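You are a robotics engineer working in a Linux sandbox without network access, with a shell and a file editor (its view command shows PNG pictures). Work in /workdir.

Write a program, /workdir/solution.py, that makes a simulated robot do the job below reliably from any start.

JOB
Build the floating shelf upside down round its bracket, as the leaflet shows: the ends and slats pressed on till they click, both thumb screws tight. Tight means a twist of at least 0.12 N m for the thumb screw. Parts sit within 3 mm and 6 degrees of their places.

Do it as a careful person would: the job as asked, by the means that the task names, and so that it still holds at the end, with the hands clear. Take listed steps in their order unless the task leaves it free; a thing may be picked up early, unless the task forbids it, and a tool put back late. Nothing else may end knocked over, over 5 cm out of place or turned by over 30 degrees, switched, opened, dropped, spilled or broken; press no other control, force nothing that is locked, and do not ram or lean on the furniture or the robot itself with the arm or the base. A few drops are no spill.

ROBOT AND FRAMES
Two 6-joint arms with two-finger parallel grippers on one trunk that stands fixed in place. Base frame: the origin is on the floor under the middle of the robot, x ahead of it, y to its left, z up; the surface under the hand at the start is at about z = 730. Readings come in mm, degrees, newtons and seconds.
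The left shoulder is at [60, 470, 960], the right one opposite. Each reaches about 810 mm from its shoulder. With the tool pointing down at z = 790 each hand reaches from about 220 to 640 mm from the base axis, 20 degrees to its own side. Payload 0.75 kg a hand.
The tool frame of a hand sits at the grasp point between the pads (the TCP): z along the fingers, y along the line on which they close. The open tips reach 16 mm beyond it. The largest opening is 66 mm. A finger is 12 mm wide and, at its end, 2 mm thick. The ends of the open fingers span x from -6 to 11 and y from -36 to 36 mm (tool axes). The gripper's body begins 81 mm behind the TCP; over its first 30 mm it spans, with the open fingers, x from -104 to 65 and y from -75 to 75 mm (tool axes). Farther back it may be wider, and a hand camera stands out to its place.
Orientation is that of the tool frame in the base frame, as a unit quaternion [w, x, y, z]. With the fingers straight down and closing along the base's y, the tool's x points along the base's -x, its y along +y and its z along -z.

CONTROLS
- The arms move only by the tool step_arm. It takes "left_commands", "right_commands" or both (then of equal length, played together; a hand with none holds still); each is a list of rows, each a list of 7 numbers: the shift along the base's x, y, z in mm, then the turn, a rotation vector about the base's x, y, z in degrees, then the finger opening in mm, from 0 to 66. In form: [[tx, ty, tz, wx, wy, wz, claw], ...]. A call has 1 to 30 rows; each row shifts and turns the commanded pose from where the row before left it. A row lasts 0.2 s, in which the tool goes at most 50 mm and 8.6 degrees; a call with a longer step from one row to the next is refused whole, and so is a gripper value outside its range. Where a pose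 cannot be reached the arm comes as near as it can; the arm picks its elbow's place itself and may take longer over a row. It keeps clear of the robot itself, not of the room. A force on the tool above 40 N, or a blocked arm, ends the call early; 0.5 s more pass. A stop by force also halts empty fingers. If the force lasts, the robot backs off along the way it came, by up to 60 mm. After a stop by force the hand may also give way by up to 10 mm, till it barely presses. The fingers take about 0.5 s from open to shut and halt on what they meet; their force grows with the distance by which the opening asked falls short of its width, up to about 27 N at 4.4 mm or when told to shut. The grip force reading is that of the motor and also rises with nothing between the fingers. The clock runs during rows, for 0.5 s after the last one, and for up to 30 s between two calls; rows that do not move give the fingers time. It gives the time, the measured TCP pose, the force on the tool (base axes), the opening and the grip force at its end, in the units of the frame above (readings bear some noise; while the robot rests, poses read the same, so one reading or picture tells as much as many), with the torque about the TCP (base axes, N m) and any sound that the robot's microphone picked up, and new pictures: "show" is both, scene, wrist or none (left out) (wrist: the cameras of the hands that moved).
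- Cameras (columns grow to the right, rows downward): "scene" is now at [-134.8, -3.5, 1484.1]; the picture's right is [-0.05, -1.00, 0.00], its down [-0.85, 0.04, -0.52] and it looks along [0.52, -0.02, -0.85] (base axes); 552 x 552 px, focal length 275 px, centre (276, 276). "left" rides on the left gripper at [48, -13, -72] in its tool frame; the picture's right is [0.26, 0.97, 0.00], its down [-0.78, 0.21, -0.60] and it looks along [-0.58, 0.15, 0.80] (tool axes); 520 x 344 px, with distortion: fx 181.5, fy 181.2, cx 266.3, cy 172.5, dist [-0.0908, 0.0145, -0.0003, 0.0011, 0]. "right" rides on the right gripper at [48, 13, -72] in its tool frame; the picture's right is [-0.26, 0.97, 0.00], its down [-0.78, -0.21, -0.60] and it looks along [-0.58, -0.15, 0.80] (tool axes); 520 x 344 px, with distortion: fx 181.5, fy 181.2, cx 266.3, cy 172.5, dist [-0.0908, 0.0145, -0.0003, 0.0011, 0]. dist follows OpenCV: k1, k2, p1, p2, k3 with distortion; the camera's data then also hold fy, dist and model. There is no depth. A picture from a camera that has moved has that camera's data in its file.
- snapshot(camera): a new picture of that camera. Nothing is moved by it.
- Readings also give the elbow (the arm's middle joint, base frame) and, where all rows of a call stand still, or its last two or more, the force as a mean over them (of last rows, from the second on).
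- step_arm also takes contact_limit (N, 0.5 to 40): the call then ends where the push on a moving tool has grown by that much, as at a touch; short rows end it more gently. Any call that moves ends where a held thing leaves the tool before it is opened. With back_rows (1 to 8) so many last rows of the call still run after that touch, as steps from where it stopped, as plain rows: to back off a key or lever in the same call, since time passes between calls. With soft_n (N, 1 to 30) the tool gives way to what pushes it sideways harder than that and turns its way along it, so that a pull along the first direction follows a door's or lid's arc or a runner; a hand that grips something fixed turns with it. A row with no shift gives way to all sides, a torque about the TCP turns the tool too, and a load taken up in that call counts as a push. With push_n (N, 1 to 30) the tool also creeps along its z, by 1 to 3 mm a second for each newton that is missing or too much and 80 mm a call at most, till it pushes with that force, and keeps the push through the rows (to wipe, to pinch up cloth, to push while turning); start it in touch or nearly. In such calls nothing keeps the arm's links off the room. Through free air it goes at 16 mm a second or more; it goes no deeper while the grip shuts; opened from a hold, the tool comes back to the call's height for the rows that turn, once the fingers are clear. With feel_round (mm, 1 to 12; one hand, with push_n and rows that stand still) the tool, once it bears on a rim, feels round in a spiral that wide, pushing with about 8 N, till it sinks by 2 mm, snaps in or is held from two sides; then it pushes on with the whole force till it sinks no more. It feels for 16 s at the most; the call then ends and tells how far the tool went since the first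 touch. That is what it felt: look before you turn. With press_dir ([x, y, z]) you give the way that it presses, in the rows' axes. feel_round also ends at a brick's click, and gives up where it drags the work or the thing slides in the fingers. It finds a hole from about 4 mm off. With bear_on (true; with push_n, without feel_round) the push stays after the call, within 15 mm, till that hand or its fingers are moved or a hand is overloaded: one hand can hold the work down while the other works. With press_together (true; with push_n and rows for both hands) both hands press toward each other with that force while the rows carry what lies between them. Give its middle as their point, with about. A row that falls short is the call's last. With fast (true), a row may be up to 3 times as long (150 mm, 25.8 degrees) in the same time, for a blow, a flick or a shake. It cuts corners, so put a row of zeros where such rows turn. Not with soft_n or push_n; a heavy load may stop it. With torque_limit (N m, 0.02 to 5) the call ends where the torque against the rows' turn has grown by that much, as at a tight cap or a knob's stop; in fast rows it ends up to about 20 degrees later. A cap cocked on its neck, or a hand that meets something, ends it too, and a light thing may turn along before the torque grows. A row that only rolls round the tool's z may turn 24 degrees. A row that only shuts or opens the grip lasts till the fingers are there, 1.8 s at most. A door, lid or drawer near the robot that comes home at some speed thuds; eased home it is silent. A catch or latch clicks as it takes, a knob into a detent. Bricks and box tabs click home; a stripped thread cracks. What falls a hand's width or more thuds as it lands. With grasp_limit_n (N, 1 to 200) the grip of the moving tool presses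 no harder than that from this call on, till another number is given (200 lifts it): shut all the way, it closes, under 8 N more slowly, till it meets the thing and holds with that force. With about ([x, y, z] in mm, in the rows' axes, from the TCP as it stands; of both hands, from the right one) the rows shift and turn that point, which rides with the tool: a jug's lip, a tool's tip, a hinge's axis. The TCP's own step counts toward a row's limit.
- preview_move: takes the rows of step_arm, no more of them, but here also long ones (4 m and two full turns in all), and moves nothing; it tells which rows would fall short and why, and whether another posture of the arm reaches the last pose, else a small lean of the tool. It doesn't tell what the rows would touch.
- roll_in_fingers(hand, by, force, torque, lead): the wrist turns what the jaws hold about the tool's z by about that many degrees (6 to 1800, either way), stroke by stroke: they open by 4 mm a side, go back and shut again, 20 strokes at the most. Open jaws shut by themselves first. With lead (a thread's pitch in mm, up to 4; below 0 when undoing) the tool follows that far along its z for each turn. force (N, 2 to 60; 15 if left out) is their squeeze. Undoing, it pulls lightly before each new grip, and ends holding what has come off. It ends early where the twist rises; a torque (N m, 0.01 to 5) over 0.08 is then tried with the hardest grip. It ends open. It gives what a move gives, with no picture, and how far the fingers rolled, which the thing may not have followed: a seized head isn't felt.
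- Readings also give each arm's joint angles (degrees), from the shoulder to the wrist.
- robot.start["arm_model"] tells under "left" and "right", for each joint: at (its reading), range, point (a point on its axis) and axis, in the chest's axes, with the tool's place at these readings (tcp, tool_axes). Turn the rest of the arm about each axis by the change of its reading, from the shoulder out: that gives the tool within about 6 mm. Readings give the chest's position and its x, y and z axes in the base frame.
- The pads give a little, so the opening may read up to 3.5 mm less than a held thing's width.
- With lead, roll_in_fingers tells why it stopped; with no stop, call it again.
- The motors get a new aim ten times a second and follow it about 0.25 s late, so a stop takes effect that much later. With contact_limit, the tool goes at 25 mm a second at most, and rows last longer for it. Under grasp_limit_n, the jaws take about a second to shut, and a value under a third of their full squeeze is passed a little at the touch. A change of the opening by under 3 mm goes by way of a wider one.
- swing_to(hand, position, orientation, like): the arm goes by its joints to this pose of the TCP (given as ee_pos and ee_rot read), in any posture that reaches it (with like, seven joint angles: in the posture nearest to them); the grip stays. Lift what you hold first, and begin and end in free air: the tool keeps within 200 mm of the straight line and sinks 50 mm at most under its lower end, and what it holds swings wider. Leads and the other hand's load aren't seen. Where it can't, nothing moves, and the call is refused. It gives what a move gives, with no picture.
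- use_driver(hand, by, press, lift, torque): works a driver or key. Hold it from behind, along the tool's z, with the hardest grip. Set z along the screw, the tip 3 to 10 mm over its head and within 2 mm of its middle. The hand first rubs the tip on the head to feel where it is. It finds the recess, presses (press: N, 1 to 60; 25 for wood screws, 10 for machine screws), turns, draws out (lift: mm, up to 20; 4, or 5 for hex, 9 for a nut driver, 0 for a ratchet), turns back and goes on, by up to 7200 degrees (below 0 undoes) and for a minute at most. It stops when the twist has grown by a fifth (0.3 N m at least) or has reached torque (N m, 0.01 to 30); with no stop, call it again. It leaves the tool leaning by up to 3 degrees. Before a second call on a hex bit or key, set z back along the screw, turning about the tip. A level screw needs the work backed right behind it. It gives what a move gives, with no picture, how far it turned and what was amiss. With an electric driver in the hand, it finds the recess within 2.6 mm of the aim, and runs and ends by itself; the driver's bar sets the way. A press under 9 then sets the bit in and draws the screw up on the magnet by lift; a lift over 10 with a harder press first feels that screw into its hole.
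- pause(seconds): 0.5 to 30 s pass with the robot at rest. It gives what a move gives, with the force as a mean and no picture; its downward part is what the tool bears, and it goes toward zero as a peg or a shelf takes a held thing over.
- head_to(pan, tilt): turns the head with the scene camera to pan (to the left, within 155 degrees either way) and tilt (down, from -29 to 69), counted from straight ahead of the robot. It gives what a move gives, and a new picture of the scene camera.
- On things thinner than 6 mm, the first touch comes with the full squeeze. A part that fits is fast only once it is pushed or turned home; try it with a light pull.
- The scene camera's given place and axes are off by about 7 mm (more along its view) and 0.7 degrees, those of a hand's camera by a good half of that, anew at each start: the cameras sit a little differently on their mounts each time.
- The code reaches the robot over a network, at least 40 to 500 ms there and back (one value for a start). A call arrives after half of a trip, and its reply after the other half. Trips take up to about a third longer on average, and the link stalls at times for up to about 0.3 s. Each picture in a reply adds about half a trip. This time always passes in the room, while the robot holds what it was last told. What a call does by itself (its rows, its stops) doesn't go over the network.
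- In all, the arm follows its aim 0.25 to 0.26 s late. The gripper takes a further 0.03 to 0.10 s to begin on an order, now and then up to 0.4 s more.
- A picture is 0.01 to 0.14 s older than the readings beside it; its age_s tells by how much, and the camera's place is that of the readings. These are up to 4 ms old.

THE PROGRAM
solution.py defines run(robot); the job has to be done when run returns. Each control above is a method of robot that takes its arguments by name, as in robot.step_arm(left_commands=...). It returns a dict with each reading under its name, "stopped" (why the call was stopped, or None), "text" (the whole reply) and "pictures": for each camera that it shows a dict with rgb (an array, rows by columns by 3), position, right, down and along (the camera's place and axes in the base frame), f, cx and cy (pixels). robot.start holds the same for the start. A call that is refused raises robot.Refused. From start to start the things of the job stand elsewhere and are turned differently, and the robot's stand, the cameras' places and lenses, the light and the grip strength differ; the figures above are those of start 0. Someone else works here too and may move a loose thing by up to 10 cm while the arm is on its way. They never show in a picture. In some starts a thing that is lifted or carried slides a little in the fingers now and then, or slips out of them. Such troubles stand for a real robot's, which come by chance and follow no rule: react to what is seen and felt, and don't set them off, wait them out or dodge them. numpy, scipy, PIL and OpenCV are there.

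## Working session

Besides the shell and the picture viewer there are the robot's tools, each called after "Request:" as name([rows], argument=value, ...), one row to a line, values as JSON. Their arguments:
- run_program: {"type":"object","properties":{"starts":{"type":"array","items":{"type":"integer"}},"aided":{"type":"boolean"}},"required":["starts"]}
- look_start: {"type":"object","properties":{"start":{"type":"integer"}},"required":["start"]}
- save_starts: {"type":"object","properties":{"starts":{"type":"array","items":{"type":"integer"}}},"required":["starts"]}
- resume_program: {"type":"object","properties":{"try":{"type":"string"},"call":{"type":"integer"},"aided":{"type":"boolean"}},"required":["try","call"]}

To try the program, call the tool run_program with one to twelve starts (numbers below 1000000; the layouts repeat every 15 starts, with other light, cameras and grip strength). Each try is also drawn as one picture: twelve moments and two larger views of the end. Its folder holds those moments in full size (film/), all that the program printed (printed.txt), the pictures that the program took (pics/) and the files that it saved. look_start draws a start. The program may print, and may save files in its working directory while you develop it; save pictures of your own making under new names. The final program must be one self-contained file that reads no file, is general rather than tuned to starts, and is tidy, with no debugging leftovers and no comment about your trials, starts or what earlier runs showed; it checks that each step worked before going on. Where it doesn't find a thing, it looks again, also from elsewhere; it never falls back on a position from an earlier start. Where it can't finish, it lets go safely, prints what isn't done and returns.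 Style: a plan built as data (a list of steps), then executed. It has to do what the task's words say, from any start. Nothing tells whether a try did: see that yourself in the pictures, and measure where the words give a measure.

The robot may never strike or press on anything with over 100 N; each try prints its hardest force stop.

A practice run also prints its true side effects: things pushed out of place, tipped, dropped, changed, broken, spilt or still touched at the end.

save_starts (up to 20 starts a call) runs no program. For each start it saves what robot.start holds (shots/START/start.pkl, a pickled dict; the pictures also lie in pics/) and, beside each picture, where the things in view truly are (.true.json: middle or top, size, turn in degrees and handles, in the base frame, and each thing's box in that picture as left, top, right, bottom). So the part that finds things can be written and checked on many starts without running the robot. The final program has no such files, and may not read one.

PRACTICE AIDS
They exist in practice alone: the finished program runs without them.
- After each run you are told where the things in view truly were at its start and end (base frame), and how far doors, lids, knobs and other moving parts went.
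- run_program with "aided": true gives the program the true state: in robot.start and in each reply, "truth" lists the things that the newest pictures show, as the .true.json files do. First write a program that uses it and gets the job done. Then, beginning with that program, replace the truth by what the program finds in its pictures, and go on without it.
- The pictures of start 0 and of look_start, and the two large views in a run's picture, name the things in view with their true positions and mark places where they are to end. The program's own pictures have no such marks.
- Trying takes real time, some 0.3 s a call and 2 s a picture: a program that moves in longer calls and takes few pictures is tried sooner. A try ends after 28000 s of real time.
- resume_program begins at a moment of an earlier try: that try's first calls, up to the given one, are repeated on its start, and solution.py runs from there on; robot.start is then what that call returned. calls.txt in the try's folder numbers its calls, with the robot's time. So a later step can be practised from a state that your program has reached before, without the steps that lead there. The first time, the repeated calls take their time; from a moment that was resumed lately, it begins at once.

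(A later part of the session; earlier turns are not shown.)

```bash
cd /workdir; ls; ls src dev; wc -l src/*.py dev/*.py
```

```text
dev
pics
runs
shots
solution.py
src
start0
dev:
base0.py
fing0.py
fing1.py
fing2.py
geo0.py
geo1.py
geo2.py
geo3.py
k_a.pkl
k_b.pkl
kin0.py
kin1.py
kin2.py
lib.py
mont.py
mounts.pkl
ov0.py
p004.pkl

src:
a_math.py
b_shapes.py
c_parts.py
d_vision.py
   94 src/a_math.py
  122 src/b_shapes.py
   35 src/c_parts.py
  220 src/d_vision.py
   32 dev/base0.py
   16 dev/fing0.py
   19 dev/fing1.py
   38 dev/fing2.py
   24 dev/geo0.py
   11 dev/geo1.py
   12 dev/geo2.py
   15 dev/geo3.py
   15 dev/kin0.py
    9 dev/kin1.py
    8 dev/kin2.py
   58 dev/lib.py
   19 dev/mont.py
   23 dev/ov0.py
  770 total
```

```bash
cd /workdir; cat src/a_math.py src/b_shapes.py src/c_parts.py
```

```text
"""Builds the floating shelf upside down round its bracket.

Lengths are in mm and angles in degrees. A pose is a 4 x 4 matrix. Things are found by
fitting edge models to the pictures, and the same fits correct the arms' readings.
"""
import itertools

import cv2
import numpy as np
from scipy.spatial import ConvexHull
from scipy.spatial.transform import Rotation

# ---------------------------------------------------------------- poses

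X, Y, Z = np.eye(3)


def pose(rotation=None, place=(0, 0, 0)):
    result = np.eye(4)
    result[:3, 3] = place
    if rotation is not None:
        result[:3, :3] = rotation
    return result


def shift(x=0.0, y=0.0, z=0.0):
    return pose(None, (x, y, z))


def rotation_of(vector):
    """The rotation matrix of a rotation vector."""
    x, y, z = np.radians(vector)
    angle = np.sqrt(x * x + y * y + z * z) + 1e-12
    k = np.array([[0, -z, y], [z, 0, -x], [-y, x, 0]]) / angle
    return np.eye(3) + np.sin(angle) * k + (1 - np.cos(angle)) * k @ k


def vector_of(matrix):
    return Rotation.from_matrix(matrix[:3, :3]).as_rotvec(degrees=True)


def turn(axis, angle):
    return pose(rotation_of(axis * angle))


def inverse(a):
    return pose(a[:3, :3].T, -a[:3, :3].T @ a[:3, 3])


def carry(a, points):
    return np.asarray(points, float) @ a[:3, :3].T + a[:3, 3]


def twist(step):
    return pose(rotation_of(step[3:]), step[:3])


def gap(a, b):
    """The shift and turn, in a's own axes, that lead from pose a to pose b."""
    step = inverse(a) @ b
    return np.r_[step[:3, 3], vector_of(step)]


def moved(a, step):
    """Pose a shifted along the base's axes."""
    return pose(None, step) @ a


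def norm(v):
    return np.linalg.norm(v, axis=-1)


def unit(v):
    return v / (norm(v)[..., None] + 1e-12)


def heading(a):
    return np.degrees(np.arctan2(a[1, 0], a[0, 0]))


class Link:
    """A pose that a fit may change. A chain of links places a thing or a camera."""

    def __init__(self, value):
        self.value = np.array(value, float)


def end_of(chain):
    result = np.eye(4)
    for link in chain:
        result = result @ link.value
    return result


# ---------------------------------------------------------------- shapes

EDGE_STEP = 2.0


def corners(box):
    return np.array(list(itertools.product(box[0:2], box[2:4], box[4:6])), float)


def ring(x, y, z, radius, count=16):
    angles = np.arange(count) * 2 * np.pi / count
    return np.c_[x + radius * np.cos(angles), y + radius * np.sin(angles), np.full(count, z)]


def outline(points):
    return list(zip(points, np.roll(points, -1, 0)))


def carve(boxes, cuts):
    """The edges and the filled cells of a union of boxes less some other boxes."""
    every = np.array(list(boxes) + list(cuts), float)
    ticks = [np.unique(every[:, 2 * k:2 * k + 2]) for k in range(3)]
    middles = np.stack(np.meshgrid(*[(t[1:] + t[:-1]) / 2 for t in ticks], indexing="ij"), -1)
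    inside = [((middles > box[::2]) & (middles < box[1::2])).all(-1) for box in every]
    filled = np.any(inside[:len(boxes)], 0) & ~np.any(inside[len(boxes):], 0)
    edges = []
    for k in range(3):
        u, v = [axis for axis in range(3) if axis != k]
        cells = np.pad(np.moveaxis(filled, k, 2), 1).astype(int)
        creased = (cells[1:, 1:] + cells[:-1, 1:] + cells[1:, :-1] + cells[:-1, :-1]) % 2
        changes = np.diff(creased, axis=2)
        for (i, j, first), (_, _, last) in zip(np.argwhere(changes > 0), np.argwhere(changes < 0)):
            ends = np.zeros((2, 3))
            ends[:, u], ends[:, v], ends[:, k] = ticks[u][i], ticks[v][j], ticks[k][[first, last]]
            edges.append(ends)
    solids, left = [], filled.copy()
    while left.any():
        low = np.argwhere(left)[0]
        high = low + 1
        for k in range(3):
            while high[k] < filled.shape[k]:
                wider = high + np.eye(3, dtype=int)[k]
                if not filled[tuple(map(slice, low, wider))].all():
                    break
                high = wider
        left[tuple(map(slice, low, high))] = False
        solids.append([ticks[k][i] for k in range(3) for i in (low[k], high[k])])
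    return edges, solids


class Shape:
    """Edges to look for, and convex solids that hide edges and stand in the way.

    Boxes and cuts are (x0, x1, y0, y1, z0, z1), pins (x, y, radius, z0, z1), holes
    (x, y, z, radius), lines pairs of points and hulls lists of points.
    """

    def __init__(self, boxes=(), cuts=(), pins=(), holes=(), lines=(), hulls=()):
        edges, cells = carve(boxes, cuts) if boxes else ([], [])
        edges += list(lines)
        hulls = [np.array(hull, float) for hull in hulls] + [corners(cell) for cell in cells]
        for x, y, radius, low, high in pins:
            hulls.append(np.r_[ring(x, y, low, radius), ring(x, y, high, radius)])
            edges += outline(ring(x, y, low, radius)) + outline(ring(x, y, high, radius))
        for hole in holes:
            edges += outline(ring(*hole, 12))
        self.pins, self.edges, self.hulls = pins, np.array(edges, float).reshape(-1, 2, 3), hulls
        self.points, self.steps = self.sample(self.edges)
        self.corners = np.concatenate(hulls)
        self.low, self.high = self.corners.min(0), self.corners.max(0)
        faces = [np.unique(ConvexHull(hull).equations.round(6), axis=0) for hull in hulls]
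        most = max(map(len, faces))
        self.planes = np.array([np.resize(face, (most, 4)) for face in faces], np.float32)

    @staticmethod
    def sample(edges):
        spans = edges[:, 1] - edges[:, 0]
        counts = np.maximum(1, np.round(norm(spans) / EDGE_STEP)).astype(int)
        which = np.repeat(np.arange(len(edges)), counts)
        place = np.arange(counts.sum()) - np.repeat(np.cumsum(counts) - counts, counts) + 0.5
        steps = (spans / counts[:, None])[which]
        return edges[which, 0] + steps * place[:, None], steps

    def marks(self, eye):
        """Points on the edges and on the pins' outlines as seen from eye, with their steps."""
        if not self.pins:
            return self.points, self.steps
        sides = []
        for x, y, radius, low, high in self.pins:
            away = eye[:2] - (x, y)
            spread = np.arccos(min(1.0, radius / (norm(away) + 1e-9)))
            for angle in np.arctan2(away[1], away[0]) + np.array([spread, -spread]):
                u, v = x + radius * np.cos(angle), y + radius * np.sin(angle)
                sides.append([(u, v, low), (u, v, high)])
        points, steps = self.sample(np.array(sides))
        return np.r_[self.points, points], np.r_[self.steps, steps]

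    def hides(self, eye, points, grow=-0.1):
        """Whether the shape lies between the eye and each of the points."""
        rays = points - eye + 1e-9
        first, second = (self.low - 2 - eye) / rays, (self.high + 2 - eye) / rays
        result = (np.minimum(first, second).max(1).clip(0) < np.maximum(first, second).min(1).clip(None, 1))
        if result.any():
            normals = self.planes[..., :3]
            start = normals @ eye.astype(np.float32) + self.planes[..., 3] - grow
            rate = np.tensordot(rays[result].astype(np.float32), normals, (1, 2))
            crossing = -start / np.where(rate == 0, 1e-9, rate)
            enter = np.where(rate < 0, crossing, 0).max(2).clip(0)
            leave = np.where(rate >= 0, crossing, 1).min(2).clip(None, 1)
            result[result] = (enter < leave).any(1)
        return result

    def clearance(self, points):
        """A lower bound of each point's distance from the shape, below zero inside it."""
        result = np.maximum(self.low - points, points - self.high).max(1)
        near = result < 25
        if near.any():
            heights = np.tensordot(points[near].astype(np.float32), self.planes[..., :3], (1, 2))
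            result[near] = (heights + self.planes[..., 3]).max(2).min(1)
        return result


# ---------------------------------------------------------------- the parts
# Each part's origin is the middle of its foot, with x along its length and z up. The panel,
# the bracket and the board have y along their length and x away from the robot.

TABLE_Z, BOARD_Z = 730.0, 739.0
GROOVES, DOWELS, ARMS = (-60, 0, 60), (-163, 163), (-110, 110)

BOARD = Shape([(-175, 175, -400, 400, -9, 0), (128, 160, 265, 385, 0, 24), (-82, -72, -130, 130, 0, 8.5),
               (-115, -105, -388, -198, 0, 12), (105, 115, -388, -198, 0, 12)],
              holes=[(144, 295, 24, 3.5), (144, 355, 24, 3.5)])
PANEL = Shape([(-60, 60, -170, 170, 0, 10), (52, 60, -170, 170, 10, 48)],
              [(-52.4, 44.4, y - 6.35, y + 6.35, 5, 11) for y in GROOVES],
              pins=[(x, y, 3, 10, 16) for x in (-39, 31) for y in DOWELS])
RIB = Shape([(-48, 48, -6, 6, 0, 37)], [(-6.5, 6.5, -7, 7, 21, 38)])
SPAR = Shape([(-150, 150, -6, 6, 0, 32)], [(x - 6.6, x + 6.6, -7, 7, -1, 17.7) for x in GROOVES]
             + [(x - 8.4, x + 8.4, -7, 7, 8.2, 25) for x in ARMS])
END = Shape([(-55.6, 55.6, -7, 7, 0, 32)], pins=[(x, 0, 3, 32, 36.5) for x in (-28, 28)])
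BRACKET = Shape([(-50, -46, -152, 152, 0, 31)] + [(-46, 50, y - 7.5, y + 7.5, 8.5, 23.5) for y in ARMS],
                holes=[(-23.5, y, 23.5, 4.2) for y in ARMS])
SLAT = Shape([(-170, 170, -27.5, 27.5, 0, 6)], holes=[(x, 0, 6, 3.3) for x in DOWELS])
DRILLED = Shape([(-170, 170, -27.5, 27.5, 0, 6)],
                holes=[(x, 0, 6, 3.3) for x in DOWELS] + [(x, 0, 6, r) for x in ARMS for r in (3, 6.5)])
SCREW = Shape(pins=[(0, 0, 2.5, 0, 20), (0, 0, 11.2, 20, 31)])

# A finger's own axes are the tool's x, the tool's z, and outward from its pad.
FINGER = Shape(
    lines=[((-1.25, 16.35, 0), (-23.57, -45.66, 6.22)), ((-1.25, 16.0, 0.07), (8.3, 16.38, 0)),
           ((8.38, 16.64, 1.87), (17.84, -29.73, 22.06))],
    hulls=[[(-1.2, 16, 0.1), (8.2, 16, 0.1), (-1.2, 16, 1.8), (8.2, 16, 1.8), (-26, -53, 7), (-26, -53, 16),
            (15, -38, 5.5), (20, -42, 26), (-12, -57, 27), (15, -57, 7)],
           np.r_[ring(21, -50, 7, 7.5, 8), ring(21, -50, 26, 7.5, 8)], corners((-16, 19.5, -82, -56, 7, 27))])


def finger_pose(side, opening):
    return pose(np.array([[1, 0, 0], [0, 0, side], [0, 1, 0]]), (0, side * opening / 2, 0))
```

```bash
cd /workdir; cat src/d_vision.py; cat dev/lib.py dev/kin0.py dev/base0.py
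```

```text
# ---------------------------------------------------------------- fitting edge models to pictures

MARK_SPACING = 4.0


class Body:
    """A shape at the end of a chain of links."""

    def __init__(self, shape, chain, grow=-0.1):
        self.shape, self.chain, self.grow = shape, tuple(chain), grow

    @property
    def pose(self):
        return end_of(self.chain)


class View:
    """A picture, the chain of links that places its camera, and the bodies that it may show."""

    def __init__(self, picture, chain, bodies):
        self.rgb, self.chain, self.bodies = picture["rgb"], tuple(chain), list(bodies)
        self.focal = np.array([picture["f"], picture.get("fy", picture["f"])])
        self.centre = np.array([picture["cx"], picture["cy"]]) - 0.5
        self.dist = np.array(picture.get("dist", np.zeros(5)), float)
        self.size = np.array(self.rgb.shape[1::-1])
        self._slopes = None

    @property
    def pose(self):
        return end_of(self.chain)

    @property
    def slopes(self):
        """Colour gradients along x and y, and the brightness against which they count."""
        if self._slopes is None:
            image = cv2.GaussianBlur(self.rgb.astype(np.float32), (0, 0), 0.6)
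            scale = 1 / (cv2.GaussianBlur(image.mean(2), (0, 0), 3) + 40)
            self._slopes = (cv2.Scharr(image, -1, 1, 0) / 32, cv2.Scharr(image, -1, 0, 1) / 32, scale)
        return self._slopes

    def project(self, local):
        """The pixels of points given in the camera's frame."""
        depth = np.maximum(local[..., 2], 1.0)
        x, y = local[..., 0] / depth, local[..., 1] / depth
        k1, k2, p1, p2, k3 = self.dist
        r2 = np.minimum(x * x + y * y, 6)
        gain = 1 + r2 * (k1 + r2 * (k2 + r2 * k3))
        return np.stack([x * gain + 2 * p1 * x * y + p2 * (r2 + 2 * x * x),
                         y * gain + p1 * (r2 + 2 * y * y) + 2 * p2 * x * y], -1) * self.focal + self.centre

    def pixels(self, points):
        return self.project(carry(inverse(self.pose), points))

    def rays(self, pixels):
        """The directions, in the base frame, in which these pixels look."""
        matrix = np.array([[self.focal[0], 0, self.centre[0]], [0, self.focal[1], self.centre[1]], [0, 0, 1]])
        flat = cv2.undistortPoints(np.array(pixels, float).reshape(-1, 1, 2), matrix, self.dist)[:, 0]
        return unit(np.c_[flat, np.ones(len(flat))]) @ self.pose[:3, :3].T

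    def sees(self, points, own=None, border=3):
        """Whether each point is in the picture with no body in front of it."""
        camera = self.pose
        local = carry(inverse(camera), points)
        pixels = self.project(local)
        seen = (local[:, 2] > 12) & (pixels > border).all(1) & (pixels < self.size - 1 - border).all(1)
        for body in self.bodies:
            if seen.any():
                back = inverse(body.pose)
                grow = -0.1 if body is own else body.grow
                seen[seen] = ~body.shape.hides(carry(back, camera[:3, 3]), carry(back, points[seen]), grow)
        return seen

    def profiles(self, pixels, normals, reach):
        """How strongly an edge runs across each normal, at each pixel's distance along it."""
        along_x, along_y, scale = self.slopes
        offsets = np.arange(-reach, reach + 1, dtype=np.float32)
        line = (pixels[:, None] + normals[:, None] * offsets[:, None]).astype(np.float32)
        tangent = (normals[:, None, ::-1] * (-1, 1)).astype(np.float32)
        grids = [line + tangent * side for side in (-1.5, 0, 1.5)]
        gx = sum(cv2.remap(along_x, grid, None, cv2.INTER_LINEAR) for grid in grids) / 3
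        gy = sum(cv2.remap(along_y, grid, None, cv2.INTER_LINEAR) for grid in grids) / 3
        nx, ny = normals[:, None, :1], normals[:, None, 1:]
        across, along = norm(gx * nx + gy * ny), norm(gy * nx - gx * ny)
        return np.maximum(across - 0.7 * along, 0), cv2.remap(scale, line, None, cv2.INTER_LINEAR)


class Marks:
    """The points on a body's edges that a view should show, and the edges found near them."""

    def __init__(self, view, body, reach, spacing=MARK_SPACING):
        self.view, self.body = view, body
        place, camera = body.pose, view.pose
        points, steps = body.shape.marks(carry(inverse(place), camera[:3, 3]))
        relative = inverse(camera) @ place
        ends = [view.project(carry(relative, points + steps * side)) for side in (-0.5, 0.5)]
        run = ends[1] - ends[0]
        keep = np.diff(np.floor(np.cumsum(np.minimum(norm(run), spacing)) / spacing + 1e-6), prepend=0) > 0
        keep[keep] = view.sees(carry(place, points[keep]), body)
        self.points, self.count, self.reach = points[keep], int(keep.sum()), reach
        if not self.count:
            return
        self.pixels = view.project(carry(relative, self.points))
        self.normals = unit(run[keep][:, ::-1] * (-1, 1))
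        power, scale = view.profiles(self.pixels, self.normals, reach + 1)
        before, middle, after = power[:, :-2], power[:, 1:-1], power[:, 2:]
        peak = (middle > before) & (middle >= after)
        self.offsets = np.arange(-reach, reach + 1) + peak * (after - before) / (
            2 * np.maximum(2 * middle - before - after, 1e-6))
        contrast = (middle * scale[:, 1:-1]) ** 2
        self.strength = peak * contrast / (contrast + 0.045 ** 2)

    def linearise(self, columns):
        """Each mark's shift along its normal so far, and its rate for each free link."""
        camera = self.view.pose
        world = carry(self.body.pose, self.points)
        local = carry(inverse(camera), world)
        here = self.view.project(local)
        slope = np.stack([((self.view.project(local + 0.01 * axis) - here) * self.normals).sum(1)
                          for axis in (X, Y, Z)], 1) * 100 @ camera[:3, :3].T
        rates = np.zeros((self.count, 6 * len(columns)))
        for chain, sign in ((self.body.chain, 1), (self.view.chain, -1)):
            frame = np.eye(4)
            for link in chain:
                frame = frame @ link.value
                if link in columns:
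                    pull = slope @ frame[:3, :3]
                    lever = np.radians(np.cross(carry(inverse(frame), world), pull))
                    rates[:, 6 * columns[link]:6 * columns[link] + 6] += sign * np.c_[pull, lever]
        return ((here - self.pixels) * self.normals).sum(1), rates

    def match(self, position, blur):
        """The miss to the likeliest edge for each mark, and the trust in it."""
        misses = self.offsets - position[:, None]
        weights = self.strength * np.exp(-0.5 * (misses / blur) ** 2)
        rows, best = np.arange(self.count), weights.argmax(1)
        return misses[rows, best], weights[rows, best] / (weights.sum(1) + 0.3)


def gather(views, bodies, reach, spacing=MARK_SPACING):
    found = [Marks(view, body, reach, spacing) for view in views for body in view.bodies
             if bodies is None or body in bodies]
    return [marks for marks in found if marks.count]


def agreement(views, body):
    """The share of a body's visible edge marks that lie on edges, and their number."""
    found = gather(views, [body], 2)
    count = sum(marks.count for marks in found)
    hits = sum((marks.strength * np.exp(-0.5 * (marks.offsets / 0.9) ** 4)).max(1).sum() for marks in found)
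    return hits / max(count, 1), count


def seek(views, bodies, spreads, rounds=7, tries=1200):
    """Moves the links of spreads (link: six standard deviations) to where the edges fit best."""
    columns = {link: k for k, link in enumerate(spreads)}
    sigma = np.concatenate([np.array(s, float) for s in spreads.values()])
    free = sigma > 0
    found = gather(views, bodies, 1, 6)
    if not found:
        return
    rates = np.concatenate([marks.linearise(columns)[1] for marks in found])[:, free] * sigma[free]
    reach = int(np.clip(3 * np.percentile(norm(rates), 80), 4, 45))
    peaks = np.zeros((len(rates), 4 * reach + 5), np.float32)
    row = 0
    for marks in gather(views, bodies, reach, 6):
        cells = np.round(2 * (marks.offsets + reach + 1)).astype(int)
        np.add.at(peaks, (row + np.arange(marks.count)[:, None], cells), marks.strength)
        row += marks.count
    keep = np.unique(np.linspace(0, len(rates) - 1, 500).astype(int))
    rates, peaks = rates[keep].astype(np.float32), peaks[keep]
    starts = np.arange(len(peaks)) * peaks.shape[1]
    random = np.random.default_rng(0)
    guesses = np.r_[np.zeros((1, free.sum())), random.normal(size=(3 * tries, free.sum())) * 1.2]
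    for blur in np.geomspace(max(reach / 9, 1.0), 0.7, rounds):
        kernel = cv2.getGaussianKernel(2 * int(6 * blur) + 1, 2 * blur).astype(np.float32)
        field = cv2.filter2D(peaks, -1, kernel.T / kernel.max(), borderType=cv2.BORDER_CONSTANT)
        field = field / (1 + 0.5 * field)
        field -= 0.6 * cv2.blur(field, (int(16 * blur) | 1, 1))
        cells = (2 * (guesses.astype(np.float32) @ rates.T + reach + 1) + 0.5).astype(int)
        scores = field.ravel()[cells.clip(0, peaks.shape[1] - 1) + starts].mean(1) - 0.002 * (guesses ** 2).sum(1)
        elite = guesses[np.argsort(-scores)[:tries // 20]]
        spread = np.linalg.inv(rates.T @ rates / (len(rates) * (0.6 * blur) ** 2) + 4 * np.eye(free.sum()))
        steps = random.normal(size=(tries, free.sum())) @ np.linalg.cholesky(spread).T
        guesses = np.r_[elite, elite[(random.random(tries) ** 2 * len(elite)).astype(int)] + steps]
    step = np.zeros(len(sigma))
    step[free] = elite[0] * sigma[free]
    for link, k in columns.items():
        link.value = link.value @ twist(step[6 * k:6 * k + 6])


def refine(views, bodies, spreads, priors=None, blurs=(2.0, 1.2, 0.8)):
    """Least squares on the edges nearest the marks. Gives each link's remaining covariance."""
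    columns = {link: k for k, link in enumerate(spreads)}
    priors = {link: (priors or {}).get(link, link.value) for link in spreads}
    sigma = np.concatenate([np.array(s, float) for s in spreads.values()])
    weight = 1 / np.maximum(sigma, 1e-4) ** 2
    for blur in blurs:
        found = gather(views, bodies, int(2.5 * blur + 1.5))
        for _ in range(3):
            normal = np.diag(weight)
            pull = weight * np.concatenate([gap(link.value, priors[link]) for link in columns]) * (sigma > 0)
            for marks in found:
                position, rates = marks.linearise(columns)
                miss, trust = marks.match(position, blur)
                trust = trust / max(blur, 0.8) ** 2
                normal += rates.T @ (rates * trust[:, None])
                pull += rates.T @ (miss * trust)
            step = np.linalg.solve(normal, pull)
            for link, k in columns.items():
                link.value = link.value @ twist(step[6 * k:6 * k + 6])
    covariance = np.linalg.inv(normal)
    return {link: covariance[6 * k:6 * k + 6, 6 * k:6 * k + 6] for link, k in columns.items()}


def fit(views, bodies, spreads):
    priors = {link: link.value for link in spreads}
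    seek(views, bodies, spreads)
    return refine(views, bodies, spreads, priors, (1.3, 0.8))


import glob,pickle,sys,time,os
for _f in sorted(glob.glob('/workdir/src/*.py')): exec(compile(open(_f).read(),_f,'exec'))
np.set_printoptions(precision=2,suppress=True,linewidth=190)
def camT(pic):
    u,_,v=np.linalg.svd(np.stack([pic['right'],pic['down'],pic['along']],1)); return pose(u@v,pic['position'])
def readT(st,h):
    q=st[h+'_ee_rot']; return pose(Rotation.from_quat([*q[1:],q[0]]).as_matrix(),st[h+'_ee_pos'])
def draw(view,bodies=None,s=1.2,rot=True,text='',gamma=1):
    im=cv2.resize(np.ascontiguousarray(view.rgb[...,::-1]),None,fx=s,fy=s,interpolation=cv2.INTER_CUBIC)
    if gamma!=1: im=(255*(im/255.)**gamma).astype(np.uint8)
    for m in gather([view],bodies,2,3 if s>1.5 else 4):
        hit=(m.strength*np.exp(-.5*(m.offsets/.9)**4)).max(1)
        for p,h in zip(m.pixels,hit): cv2.circle(im,tuple(np.int32(((p+.5)*s-.5)*16)),12,(0,255,0) if h>.3 else (255,0,255),-1,cv2.LINE_AA,4)
    if rot and view.rgb.shape[0]!=view.rgb.shape[1]: im=np.ascontiguousarray(im[::-1,::-1])
    cv2.putText(im,str(text),(4,14),0,.5,(0,255,255),1)
    return im
def sheet(ims,cols,name='/workdir/pics/a.png'):
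    h=max(i.shape[0] for i in ims); w=max(i.shape[1] for i in ims)
    W=np.zeros((h*((len(ims)+cols-1)//cols),w*cols,3),np.uint8)
    for k,i in enumerate(ims): W[k//cols*h:k//cols*h+i.shape[0],k%cols*w:k%cols*w+i.shape[1]]=i
    cv2.imwrite(name,W)
def survey(s): return [e for e in pickle.load(open(glob.glob(f'/workdir/runs/00[67]_start{s}/log.pkl')[0],'rb')) if 'pic' in e]
def truths(L):
    th={}
    for e in L:
        for x in e['truth'] or []: th[(x['name'],tuple(x['centre']))]=x
    return list(th.values())
def true_bodies(th):
    B=[]
    for x in th:
        c=x['centre']; n=x['name']; z=x['foot_top_z'][0]; k=None
        if x['tilt']: continue
        if 'rib' in n: k='RIB',shift(c[0],c[1],z)@turn(Z,x['yaw']+90)
        if 'spar' in n: k='SPAR',shift(c[0],c[1],z)@turn(Z,x['yaw'])
        if 'end piece' in n: k='END',shift(c[0],c[1],z)@turn(Z,x['yaw']+90)
        if 'slat' in n: k=('DRILLED' if 'drill' in n and 'DRILLED' in globals() else 'SLAT'),shift(c[0],c[1],z)@turn(Z,x['yaw'])
        if 'panel' in n: k='PANEL',shift(c[0],c[1],z)@turn(Z,x['yaw']+90)
        if 'board' in n: k='BOARD',shift(c[0],c[1],739)@turn(Z,x['yaw']+90)
        if 'bracket' in n and 'BRACKET' in globals(): k='BRACKET',shift(c[0],c[1],z)@turn(Z,x['yaw']+90)
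        if 'screw' in n and 'SCREW' in globals(): k='SCREW',shift(c[0],c[1],z)
        if k: b=Body(globals()[k[0]],[Link(k[1])]); b.name=k[0]; B.append(b)
    return B
MOUNTS=pickle.load(open('/workdir/dev/mounts.pkl','rb'))
def hand_view(e,s,B,mount=None):
    h=e['cam']; t=Link(readT(e['state'],h)); w=e['state'][h+'_gripper_width']
    v=View(e['pic'],[t,mount or Link(MOUNTS[s,h])],B+[Body(FINGER,[t,Link(finger_pose(sd,w))],1.0) for sd in (-1,1)]); v.tool=t; v.read=t.value; v.h=h; v.q=np.delete(e['state'][h+'_joint angles'],2); return v
def ortho(v,T,ur,vr,s=4,grid=10,gamma=1,text=''):
    U,W=np.meshgrid(np.arange(ur[0],ur[1],1/s),np.arange(vr[1],vr[0],-1/s)); P=carry(inverse(v.pose)@T,np.stack([U,W,0*U],-1))
    uv=v.project(P).astype(np.float32); uv[P[...,2]<10]=-9
    im=cv2.remap(np.ascontiguousarray(v.rgb[...,::-1]),uv,None,cv2.INTER_CUBIC); im=(255*(im/255.)**gamma).astype(np.uint8)
    for u in range(int(np.ceil(ur[0]/grid))*grid,int(ur[1]),grid):
        x=int(round((u-ur[0])*s)); im[::3,x]=(255,0,0) ; 
        if u%(2*grid)==0: cv2.putText(im,str(u),(x+1,im.shape[0]-3),0,.35,(0,0,255))
    for w in range(int(np.ceil(vr[0]/grid))*grid+0,int(vr[1]),grid):
        y=min(int(round((vr[1]-w)*s)),im.shape[0]-1); im[y,::3]=(255,0,0)
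        if w%(2*grid)==0: cv2.putText(im,str(w),(1,y-1),0,.35,(0,0,255))
    cv2.putText(im,str(text),(30,12),0,.45,(0,255,255))
    return im
import numpy as np
def Rz(a): c,s=np.cos(np.radians(a)),np.sin(np.radians(a)); return np.array([[c,-s,0],[s,c,0],[0,0,1]])
def Ry(a): c,s=np.cos(np.radians(a)),np.sin(np.radians(a)); return np.array([[c,0,s],[0,1,0],[-s,0,c]])
def fk(h,q):
    s=1 if h=='right' else -1
    R=Rz(s*q[0])@Ry(q[1]); p=np.array([60,-470*s,960.])+R@[60,0,300]
    R=R@Ry(q[2]); p=p+R[:,2]*300; R=R@Rz(s*q[3])@Ry(q[4])@Rz(s*q[5]); return p+R[:,2]*199.7,R
def ik(h,p,R):
    s=1 if h=='right' else -1
    w=np.array(p)-R[:,2]*199.7-[60,-470*s,960.]; a=np.degrees(np.arctan2(w[1],w[0])); d=np.linalg.norm(w); U=np.hypot(60,300)
    if d>U+300-.01: return None
    el=np.degrees(np.arctan2(np.hypot(w[0],w[1]),w[2])); A=np.degrees(np.arccos((U*U+d*d-300**2)/(2*U*d))); Bn=np.degrees(np.arccos((300**2+d*d-U*U)/(2*300*d)))
    q2=el-A-np.degrees(np.arctan2(60,300)); f=el+Bn
    M=(Rz(a)@Ry(f)).T@R
    return np.array([s*a,q2,f-q2,s*np.degrees(np.arctan2(M[1,2],M[0,2])),np.degrees(np.arccos(M[2,2])),s*np.degrees(np.arctan2(M[2,1],-M[2,0]))])
import numpy as np, pickle, time, json
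from scipy.spatial.transform import Rotation as Rot
def q2R(q): return Rot.from_quat([q[1],q[2],q[3],q[0]]).as_matrix()
def R2q(R):
    q=Rot.from_matrix(R).as_quat(); return [float(q[3]),float(q[0]),float(q[1]),float(q[2])]
DOWN=np.diag([-1.,1,-1])
def rz(a): return Rot.from_euler('z',a,degrees=True).as_matrix()
def ry(a): return Rot.from_euler('y',a,degrees=True).as_matrix()
def rx(a): return Rot.from_euler('x',a,degrees=True).as_matrix()
class B:
    def __init__(s,robot):
        s.r=robot; s.last=robot.start; s.n=0; s.grip={'left':66,'right':66}; s.log=[]
        s.cmd={h:s.pose(h) for h in ('left','right')}; s.quiet=False
    def pose(s,h): return np.array(s.last[h+'_ee_pos'],float), q2R(s.last[h+'_ee_rot'])
    def go(s,h,p,R,g=None,step=40,extra=0,**kw):
        if g is not None: s.grip[h]=g
        p0,R0=s.cmd[h]; p=np.array(p,float)
        d=p-p0; w=Rot.from_matrix(R@R0.T).as_rotvec(degrees=True)
        n=int(max(1,np.ceil(np.linalg.norm(d)/step),np.ceil(np.linalg.norm(w)/8)))
        rows=[[*map(float,d/n),*map(float,w/n),s.grip[h]]]*n+[[0,0,0,0,0,0,s.grip[h]]]*extra
        while rows:
            s.last=s.r.step_arm(**{h+'_commands':rows[:30]},**kw); rows=rows[30:]
        s.cmd[h]=(p,R)
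        p1,R1=s.pose(h)
        s.log.append(dict(tag='go',h=h,cmd=(p,R),state={k:v for k,v in s.last.items() if k not in('pictures',)}))
        if not s.quiet: print('go',h,np.round(p,1),'err',np.round(p1-p,1),np.round(Rot.from_matrix(R1@R.T).as_rotvec(degrees=True),1),s.last['stopped'],'t',s.last['t'],'F',s.last[h+'_force'],'SHORT' if 'out of reach' in s.last['text'] else '')
        return s.last
    def snap(s,c,tag=''):
        r=s.r.snapshot(camera=c)
        s.log.append(dict(tag=tag,cam=c,pic=r['pictures'][c],state={k:v for k,v in s.last.items() if k!='pictures'},truth=r.get('truth')))
        return r
    def save(s): pickle.dump(s.log,open('log.pkl','wb'))
```

```bash
cd /workdir; cat dev/kin1.py dev/kin2.py; cat solution.py; ls runs; ls start0 start0/pics shots/0; cat dev/fing2.py
```

```text
exec(open('/workdir/dev/lib.py').read())
out={}
for s in map(int,sys.argv[2:]):
    L=survey(s); B=true_bodies(truths(L)); V=[hand_view(e,s,B) for e in L if e['cam']!='scene']
    for v in V: seek([v],B,{v.tool:[4,4,4,2.5,2.5,2.5]}); fit([v],B,{v.tool:[2,2,2,1,1,1]})
    sp={b.chain[0]:[.4,.4,0,0,0,.3] for b in B if b.name not in('BOARD','PANEL')}; sp.update({v.tool:[6,6,6,3,3,3] for v in V})
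    C=refine(V,B,sp,blurs=(1.2,.8))
    out[s]=[dict(h=v.h,q=v.q,read=v.read,true=v.tool.value,C=C[v.tool],ag=np.mean([agreement([v],b)[0] for b in B if b.name in('BOARD','PANEL')])) for v in V]
pickle.dump(out,open(sys.argv[1],'wb'))
exec(open('/workdir/dev/lib.py').read())
D={**pickle.load(open('dev/k_a.pkl','rb')),**pickle.load(open('dev/k_b.pkl','rb'))}
for s in (0,):
  for d in D[s]: print(d['h'][0],d['q'].round(0),np.r_[d['true'][:3,3]-d['read'][:3,3],vector_of(d['true']@inverse(d['read']))],gap(d['read'],d['true']),np.sqrt(np.diag(d['C']))[[0,2,3]])
for s in D:
    for h in ('left','right'):
        G=np.array([gap(d['read'],d['true']) for d in D[s] if d['h']==h]); print(s,h[0],np.median(G,0).round(1),G.std(0).round(1),end=' | ')
    print()
import numpy as np, pickle, time, json
from scipy.spatial.transform import Rotation as Rot
def q2R(q): return Rot.from_quat([q[1],q[2],q[3],q[0]]).as_matrix()
def R2q(R):
    q=Rot.from_matrix(R).as_quat(); return [float(q[3]),float(q[0]),float(q[1]),float(q[2])]
DOWN=np.diag([-1.,1,-1])
def rz(a): return Rot.from_euler('z',a,degrees=True).as_matrix()
def ry(a): return Rot.from_euler('y',a,degrees=True).as_matrix()
def rx(a): return Rot.from_euler('x',a,degrees=True).as_matrix()
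class B:
    def __init__(s,robot):
        s.r=robot; s.last=robot.start; s.n=0; s.grip={'left':66,'right':66}; s.log=[]
        s.cmd={h:s.pose(h) for h in ('left','right')}; s.quiet=False
    def pose(s,h): return np.array(s.last[h+'_ee_pos'],float), q2R(s.last[h+'_ee_rot'])
    def go(s,h,p,R,g=None,step=40,extra=0,**kw):
        if g is not None: s.grip[h]=g
        p0,R0=s.cmd[h]; p=np.array(p,float)
        d=p-p0; w=Rot.from_matrix(R@R0.T).as_rotvec(degrees=True)
        n=int(max(1,np.ceil(np.linalg.norm(d)/step),np.ceil(np.linalg.norm(w)/8)))
        rows=[[*map(float,d/n),*map(float,w/n),s.grip[h]]]*n+[[0,0,0,0,0,0,s.grip[h]]]*extra
        while rows:
            s.last=s.r.step_arm(**{h+'_commands':rows[:30]},**kw); rows=rows[30:]
        s.cmd[h]=(p,R)
        p1,R1=s.pose(h)
        s.log.append(dict(tag='go',h=h,cmd=(p,R),state={k:v for k,v in s.last.items() if k not in('pictures',)}))
        if not s.quiet: print('go',h,np.round(p,1),'err',np.round(p1-p,1),np.round(Rot.from_matrix(R1@R.T).as_rotvec(degrees=True),1),s.last['stopped'],'t',s.last['t'],'F',s.last[h+'_force'],'SHORT' if 'out of reach' in s.last['text'] else '')
        return s.last
    def snap(s,c,tag=''):
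        r=s.r.snapshot(camera=c)
        s.log.append(dict(tag=tag,cam=c,pic=r['pictures'][c],state={k:v for k,v in s.last.items() if k!='pictures'},truth=r.get('truth')))
        return r
    def save(s): pickle.dump(s.log,open('log.pkl','wb'))
import numpy as np
def Rz(a): c,s=np.cos(np.radians(a)),np.sin(np.radians(a)); return np.array([[c,-s,0],[s,c,0],[0,0,1]])
def Ry(a): c,s=np.cos(np.radians(a)),np.sin(np.radians(a)); return np.array([[c,0,s],[0,1,0],[-s,0,c]])
def fk(h,q):
    s=1 if h=='right' else -1
    R=Rz(s*q[0])@Ry(q[1]); p=np.array([60,-470*s,960.])+R@[60,0,300]
    R=R@Ry(q[2]); p=p+R[:,2]*300; R=R@Rz(s*q[3])@Ry(q[4])@Rz(s*q[5]); return p+R[:,2]*199.7,R
def ik(h,p,R):
    s=1 if h=='right' else -1
    w=np.array(p)-R[:,2]*199.7-[60,-470*s,960.]; a=np.degrees(np.arctan2(w[1],w[0])); d=np.linalg.norm(w); U=np.hypot(60,300)
    if d>U+300-.01: return None
    el=np.degrees(np.arctan2(np.hypot(w[0],w[1]),w[2])); A=np.degrees(np.arccos((U*U+d*d-300**2)/(2*U*d))); Bn=np.degrees(np.arccos((300**2+d*d-U*U)/(2*300*d)))
    q2=el-A-np.degrees(np.arctan2(60,300)); f=el+Bn
    M=(Rz(a)@Ry(f)).T@R
    return np.array([s*a,q2,f-q2,s*np.degrees(np.arctan2(M[1,2],M[0,2])),np.degrees(np.arccos(M[2,2])),s*np.degrees(np.arctan2(M[2,1],-M[2,0]))])
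def run(robot):
    b=B(robot); b.quiet=True
    th=[x for x in robot.start['truth'] if 'board' in x['name']][0]; bx,by=th['centre'][:2]
    def both(pl,pr,gl,gr):
        rows={}; n=1; D={}
        for h,(p,R) in (('left',pl),('right',pr)):
            p0,R0=b.cmd[h]; d=np.array(p)-p0; w=Rot.from_matrix(R@R0.T).as_rotvec(degrees=True); D[h]=np.r_[d,w]
            n=int(max(n,np.ceil(np.linalg.norm(d)/45),np.ceil(np.linalg.norm(w)/8.4))); b.cmd[h]=(np.array(p,float),R)
        b.grip={'left':gl,'right':gr}
        b.last=robot.step_arm(**{h+'_commands':[[*map(float,D[h]/n),b.grip[h]]]*n+[[0,0,0,0,0,0,b.grip[h]]]*2 for h in D})
        if b.last['stopped'] or 'out of reach' in b.last['text']: print(b.last['text'])
    def view(h,x,y,yaw,hgt=230):
        for pitch in range(-10,50,5):
            R=rz(yaw)@ry(-pitch)@DOWN; d=R@[-0.16,0,0.987]; c=np.array([x,y,739])-d*hgt/-d[2]*(1 if pitch<25 else .85); p=c-R@[48,0,-72]
            q=ik(h,p,R)
            if q is not None and q[1]<60 and q[2]>30 and q[2]<150: return p,R
        print('no view',h,x,y,yaw); return b.cmd[h]
    park={'left':([260,520,1000],DOWN),'right':([260,-520,1000],DOWN)}
    both(park['left'],park['right'],66,66); b.snap('scene','scene')
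    for k,(x,y,yaw,hg) in enumerate([(bx-170,by+300,-10,230),(bx-60,by+330,0,230),(bx+50,by+280,-10,230),(bx+160,by+330,-10,230),(bx+140,by+200,-35,230),(bx+60,by+60,-50,230),(bx-80,by+100,-70,230),(bx-30,by+280,-85,200),(bx-30,by+280,60,200)]):
        both(view('left',x,y,yaw,hg),park['right'],66,66); b.snap('left','survey')
        if k==4: 
            both(b.cmd['left'],park['right'],30,66); b.snap('left','fing')
            both(b.cmd['left'],park['right'],10,66); b.snap('left','fing')
    for k,(x,y,yaw,hg) in enumerate([(bx-130,by-150,20,230),(bx,by-250,0,230),(bx+110,by-120,20,230),(bx+60,by,50,230),(bx-100,by-20,80,230),(bx,by-200,-50,200)]):
        both(park['left'],view('right',x,y,yaw,hg),66,66); b.snap('right','survey')
        if k==3: 
            both(park['left'],b.cmd['right'],66,30); b.snap('right','fing')
            both(park['left'],b.cmd['right'],66,10); b.snap('right','fing')
    b.save()
002_start1
003_start1
004_start1
005_start1
006_start0
006_start3
006_start4
006_start5
007_start1
007_start10
007_start11
007_start12
007_start13
007_start14
007_start2
007_start6
007_start7
007_start8
007_start9
shots/0:
pics
start.pkl

start0:
pics

start0/pics:
000_left.json
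000_left.png
000_right.json
000_right.png
000_scene.json
000_scene.png
exec(open('/workdir/dev/lib.py').read())
def fpose(side,w): return pose(np.array([[1,0,0],[0,0,side],[0,1,0.]]),(0,side*w/2,0))
blade=[(-4,16,0),(7.5,16,0),(-4,16,1),(7.5,16,1),(-20,-52,6),(-20,-52,14),(15,-42,6),(19,-35,19),(5,-52,22),(20,-55,7),(20,-55,22)]
block=corners((-5,22,-81,-58,6,23.5))
tiny=[corners((0,.01,0,.01,5,5.01))]
OCC=Shape(hulls=[blade,block],pins=[(22,-53,6.5,4,23.5)]); OCC.points=OCC.points[:1]; 
parts={'back':Shape(lines=[((-4.5,16,0),(-20.5,-48,5.5))],hulls=tiny),'tip':Shape(lines=[((-4.5,16,0),(8,16,0))],hulls=tiny),
 'front':Shape(lines=[((8,16,1),(19.5,-31,18.5))],hulls=tiny),'bulge':Shape(pins=[(22,-52,7.5,7,23.8)]),'block':Shape(lines=[((22.3,-59,23.8),(22.3,-70,23.8))],hulls=tiny)}
parts['bulge'].points=parts['bulge'].points[(parts['bulge'].points[:,2]>20)]; parts['bulge'].steps=parts['bulge'].steps[:len(parts['bulge'].points)*0+len(parts['bulge'].steps)][-len(parts['bulge'].points):]
OCC=Shape(hulls=[np.array(blade)*.97+.03*np.mean(blade,0),block*.97+.03*block.mean(0)])
links={k:Link(np.eye(4)) for k in parts}
cams=[]
for s in range(15):
    L=survey(s)
    for h in ('left','right'):
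        E=[e for e in L if e['cam']==h]; k=[i for i,e in enumerate(E) if e['tag']=='fing'][0]
        M=np.mean([inverse(readT(e['state'],h))@camT(e['pic']) for e in E],0); u,_,v=np.linalg.svd(M[:3,:3]); M=pose(u@v,M[:3,3])
        m=Link(M); vs=[]
        for e in [E[1],E[2]]+E[k-1:k+2]:
            w=e['state'][h+'_gripper_width']; bs=[]
            for side in (-1,1):
                f=Link(fpose(side,w)); bs+=[Body(sh,[f,links[n]]) for n,sh in parts.items()]+[Body(OCC,[f])]
            vs.append(View(e['pic'],[m],bs))
        cams.append((s,h,m,M,vs))
for s,h,m,M,vs in cams: seek(vs,None,{m:[3,3,3,.3,.3,.3]}); refine(vs,None,{m:[3,3,3,.4,.4,.4]},{m:M},(4,3,2))
allv=[v for c in cams for v in c[4]]
for it in range(4):
    if it==2:
        for s,h,m,M,vs in cams: m.value=M; seek(vs,None,{m:[3,3,3,.3,.3,.3]})
    sp={l:[2,2,2,3,3,3] for l in links.values()}; sp[links['tip']]=[0,0,0,0,0,0]; sp[links['back']]=[2,0,2,3,0,3]; sp[links['tip']]=[0,0,1,0,2,2]; sp[links['bulge']]=[2,2,2,1,1,0]
    for c in cams: sp[c[2]]=[3,3,3,.4,.4,.4]
    pri={c[2]:c[3] for c in cams}; pri.update({l:np.eye(4) for l in links.values()})
    refine(allv,None,sp,pri,(4,3,2) if it==0 else (1.2,.8))
for n,l in links.items(): print(n,gap(np.eye(4),l.value),carry(l.value,parts[n].edges[0] if n!='bulge' else [(22,-52,7),(22,-52,23.8)]).round(2).tolist())
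G=np.array([np.r_[m.value[:3,3]-M[:3,3],gap(M,m.value)[3:]] for s,h,m,M,vs in cams]); print(G[::2].mean(0),G[1::2].mean(0),G.std(0))
print('given',np.array([c[3][:3,3] for c in cams[::2]]).mean(0),np.array([c[3][:3,3] for c in cams[::2]]).std(0),'true',np.array([c[2].value[:3,3] for c in cams[::2]]).std(0))
pickle.dump({(c[0],c[1]):c[2].value for c in cams},open('dev/mounts.pkl','wb'))
sheet([draw(cams[i][4][j],rot=False) for i,j in ((0,2),(0,3),(0,4),(7,2),(7,3),(7,4))],3)
```

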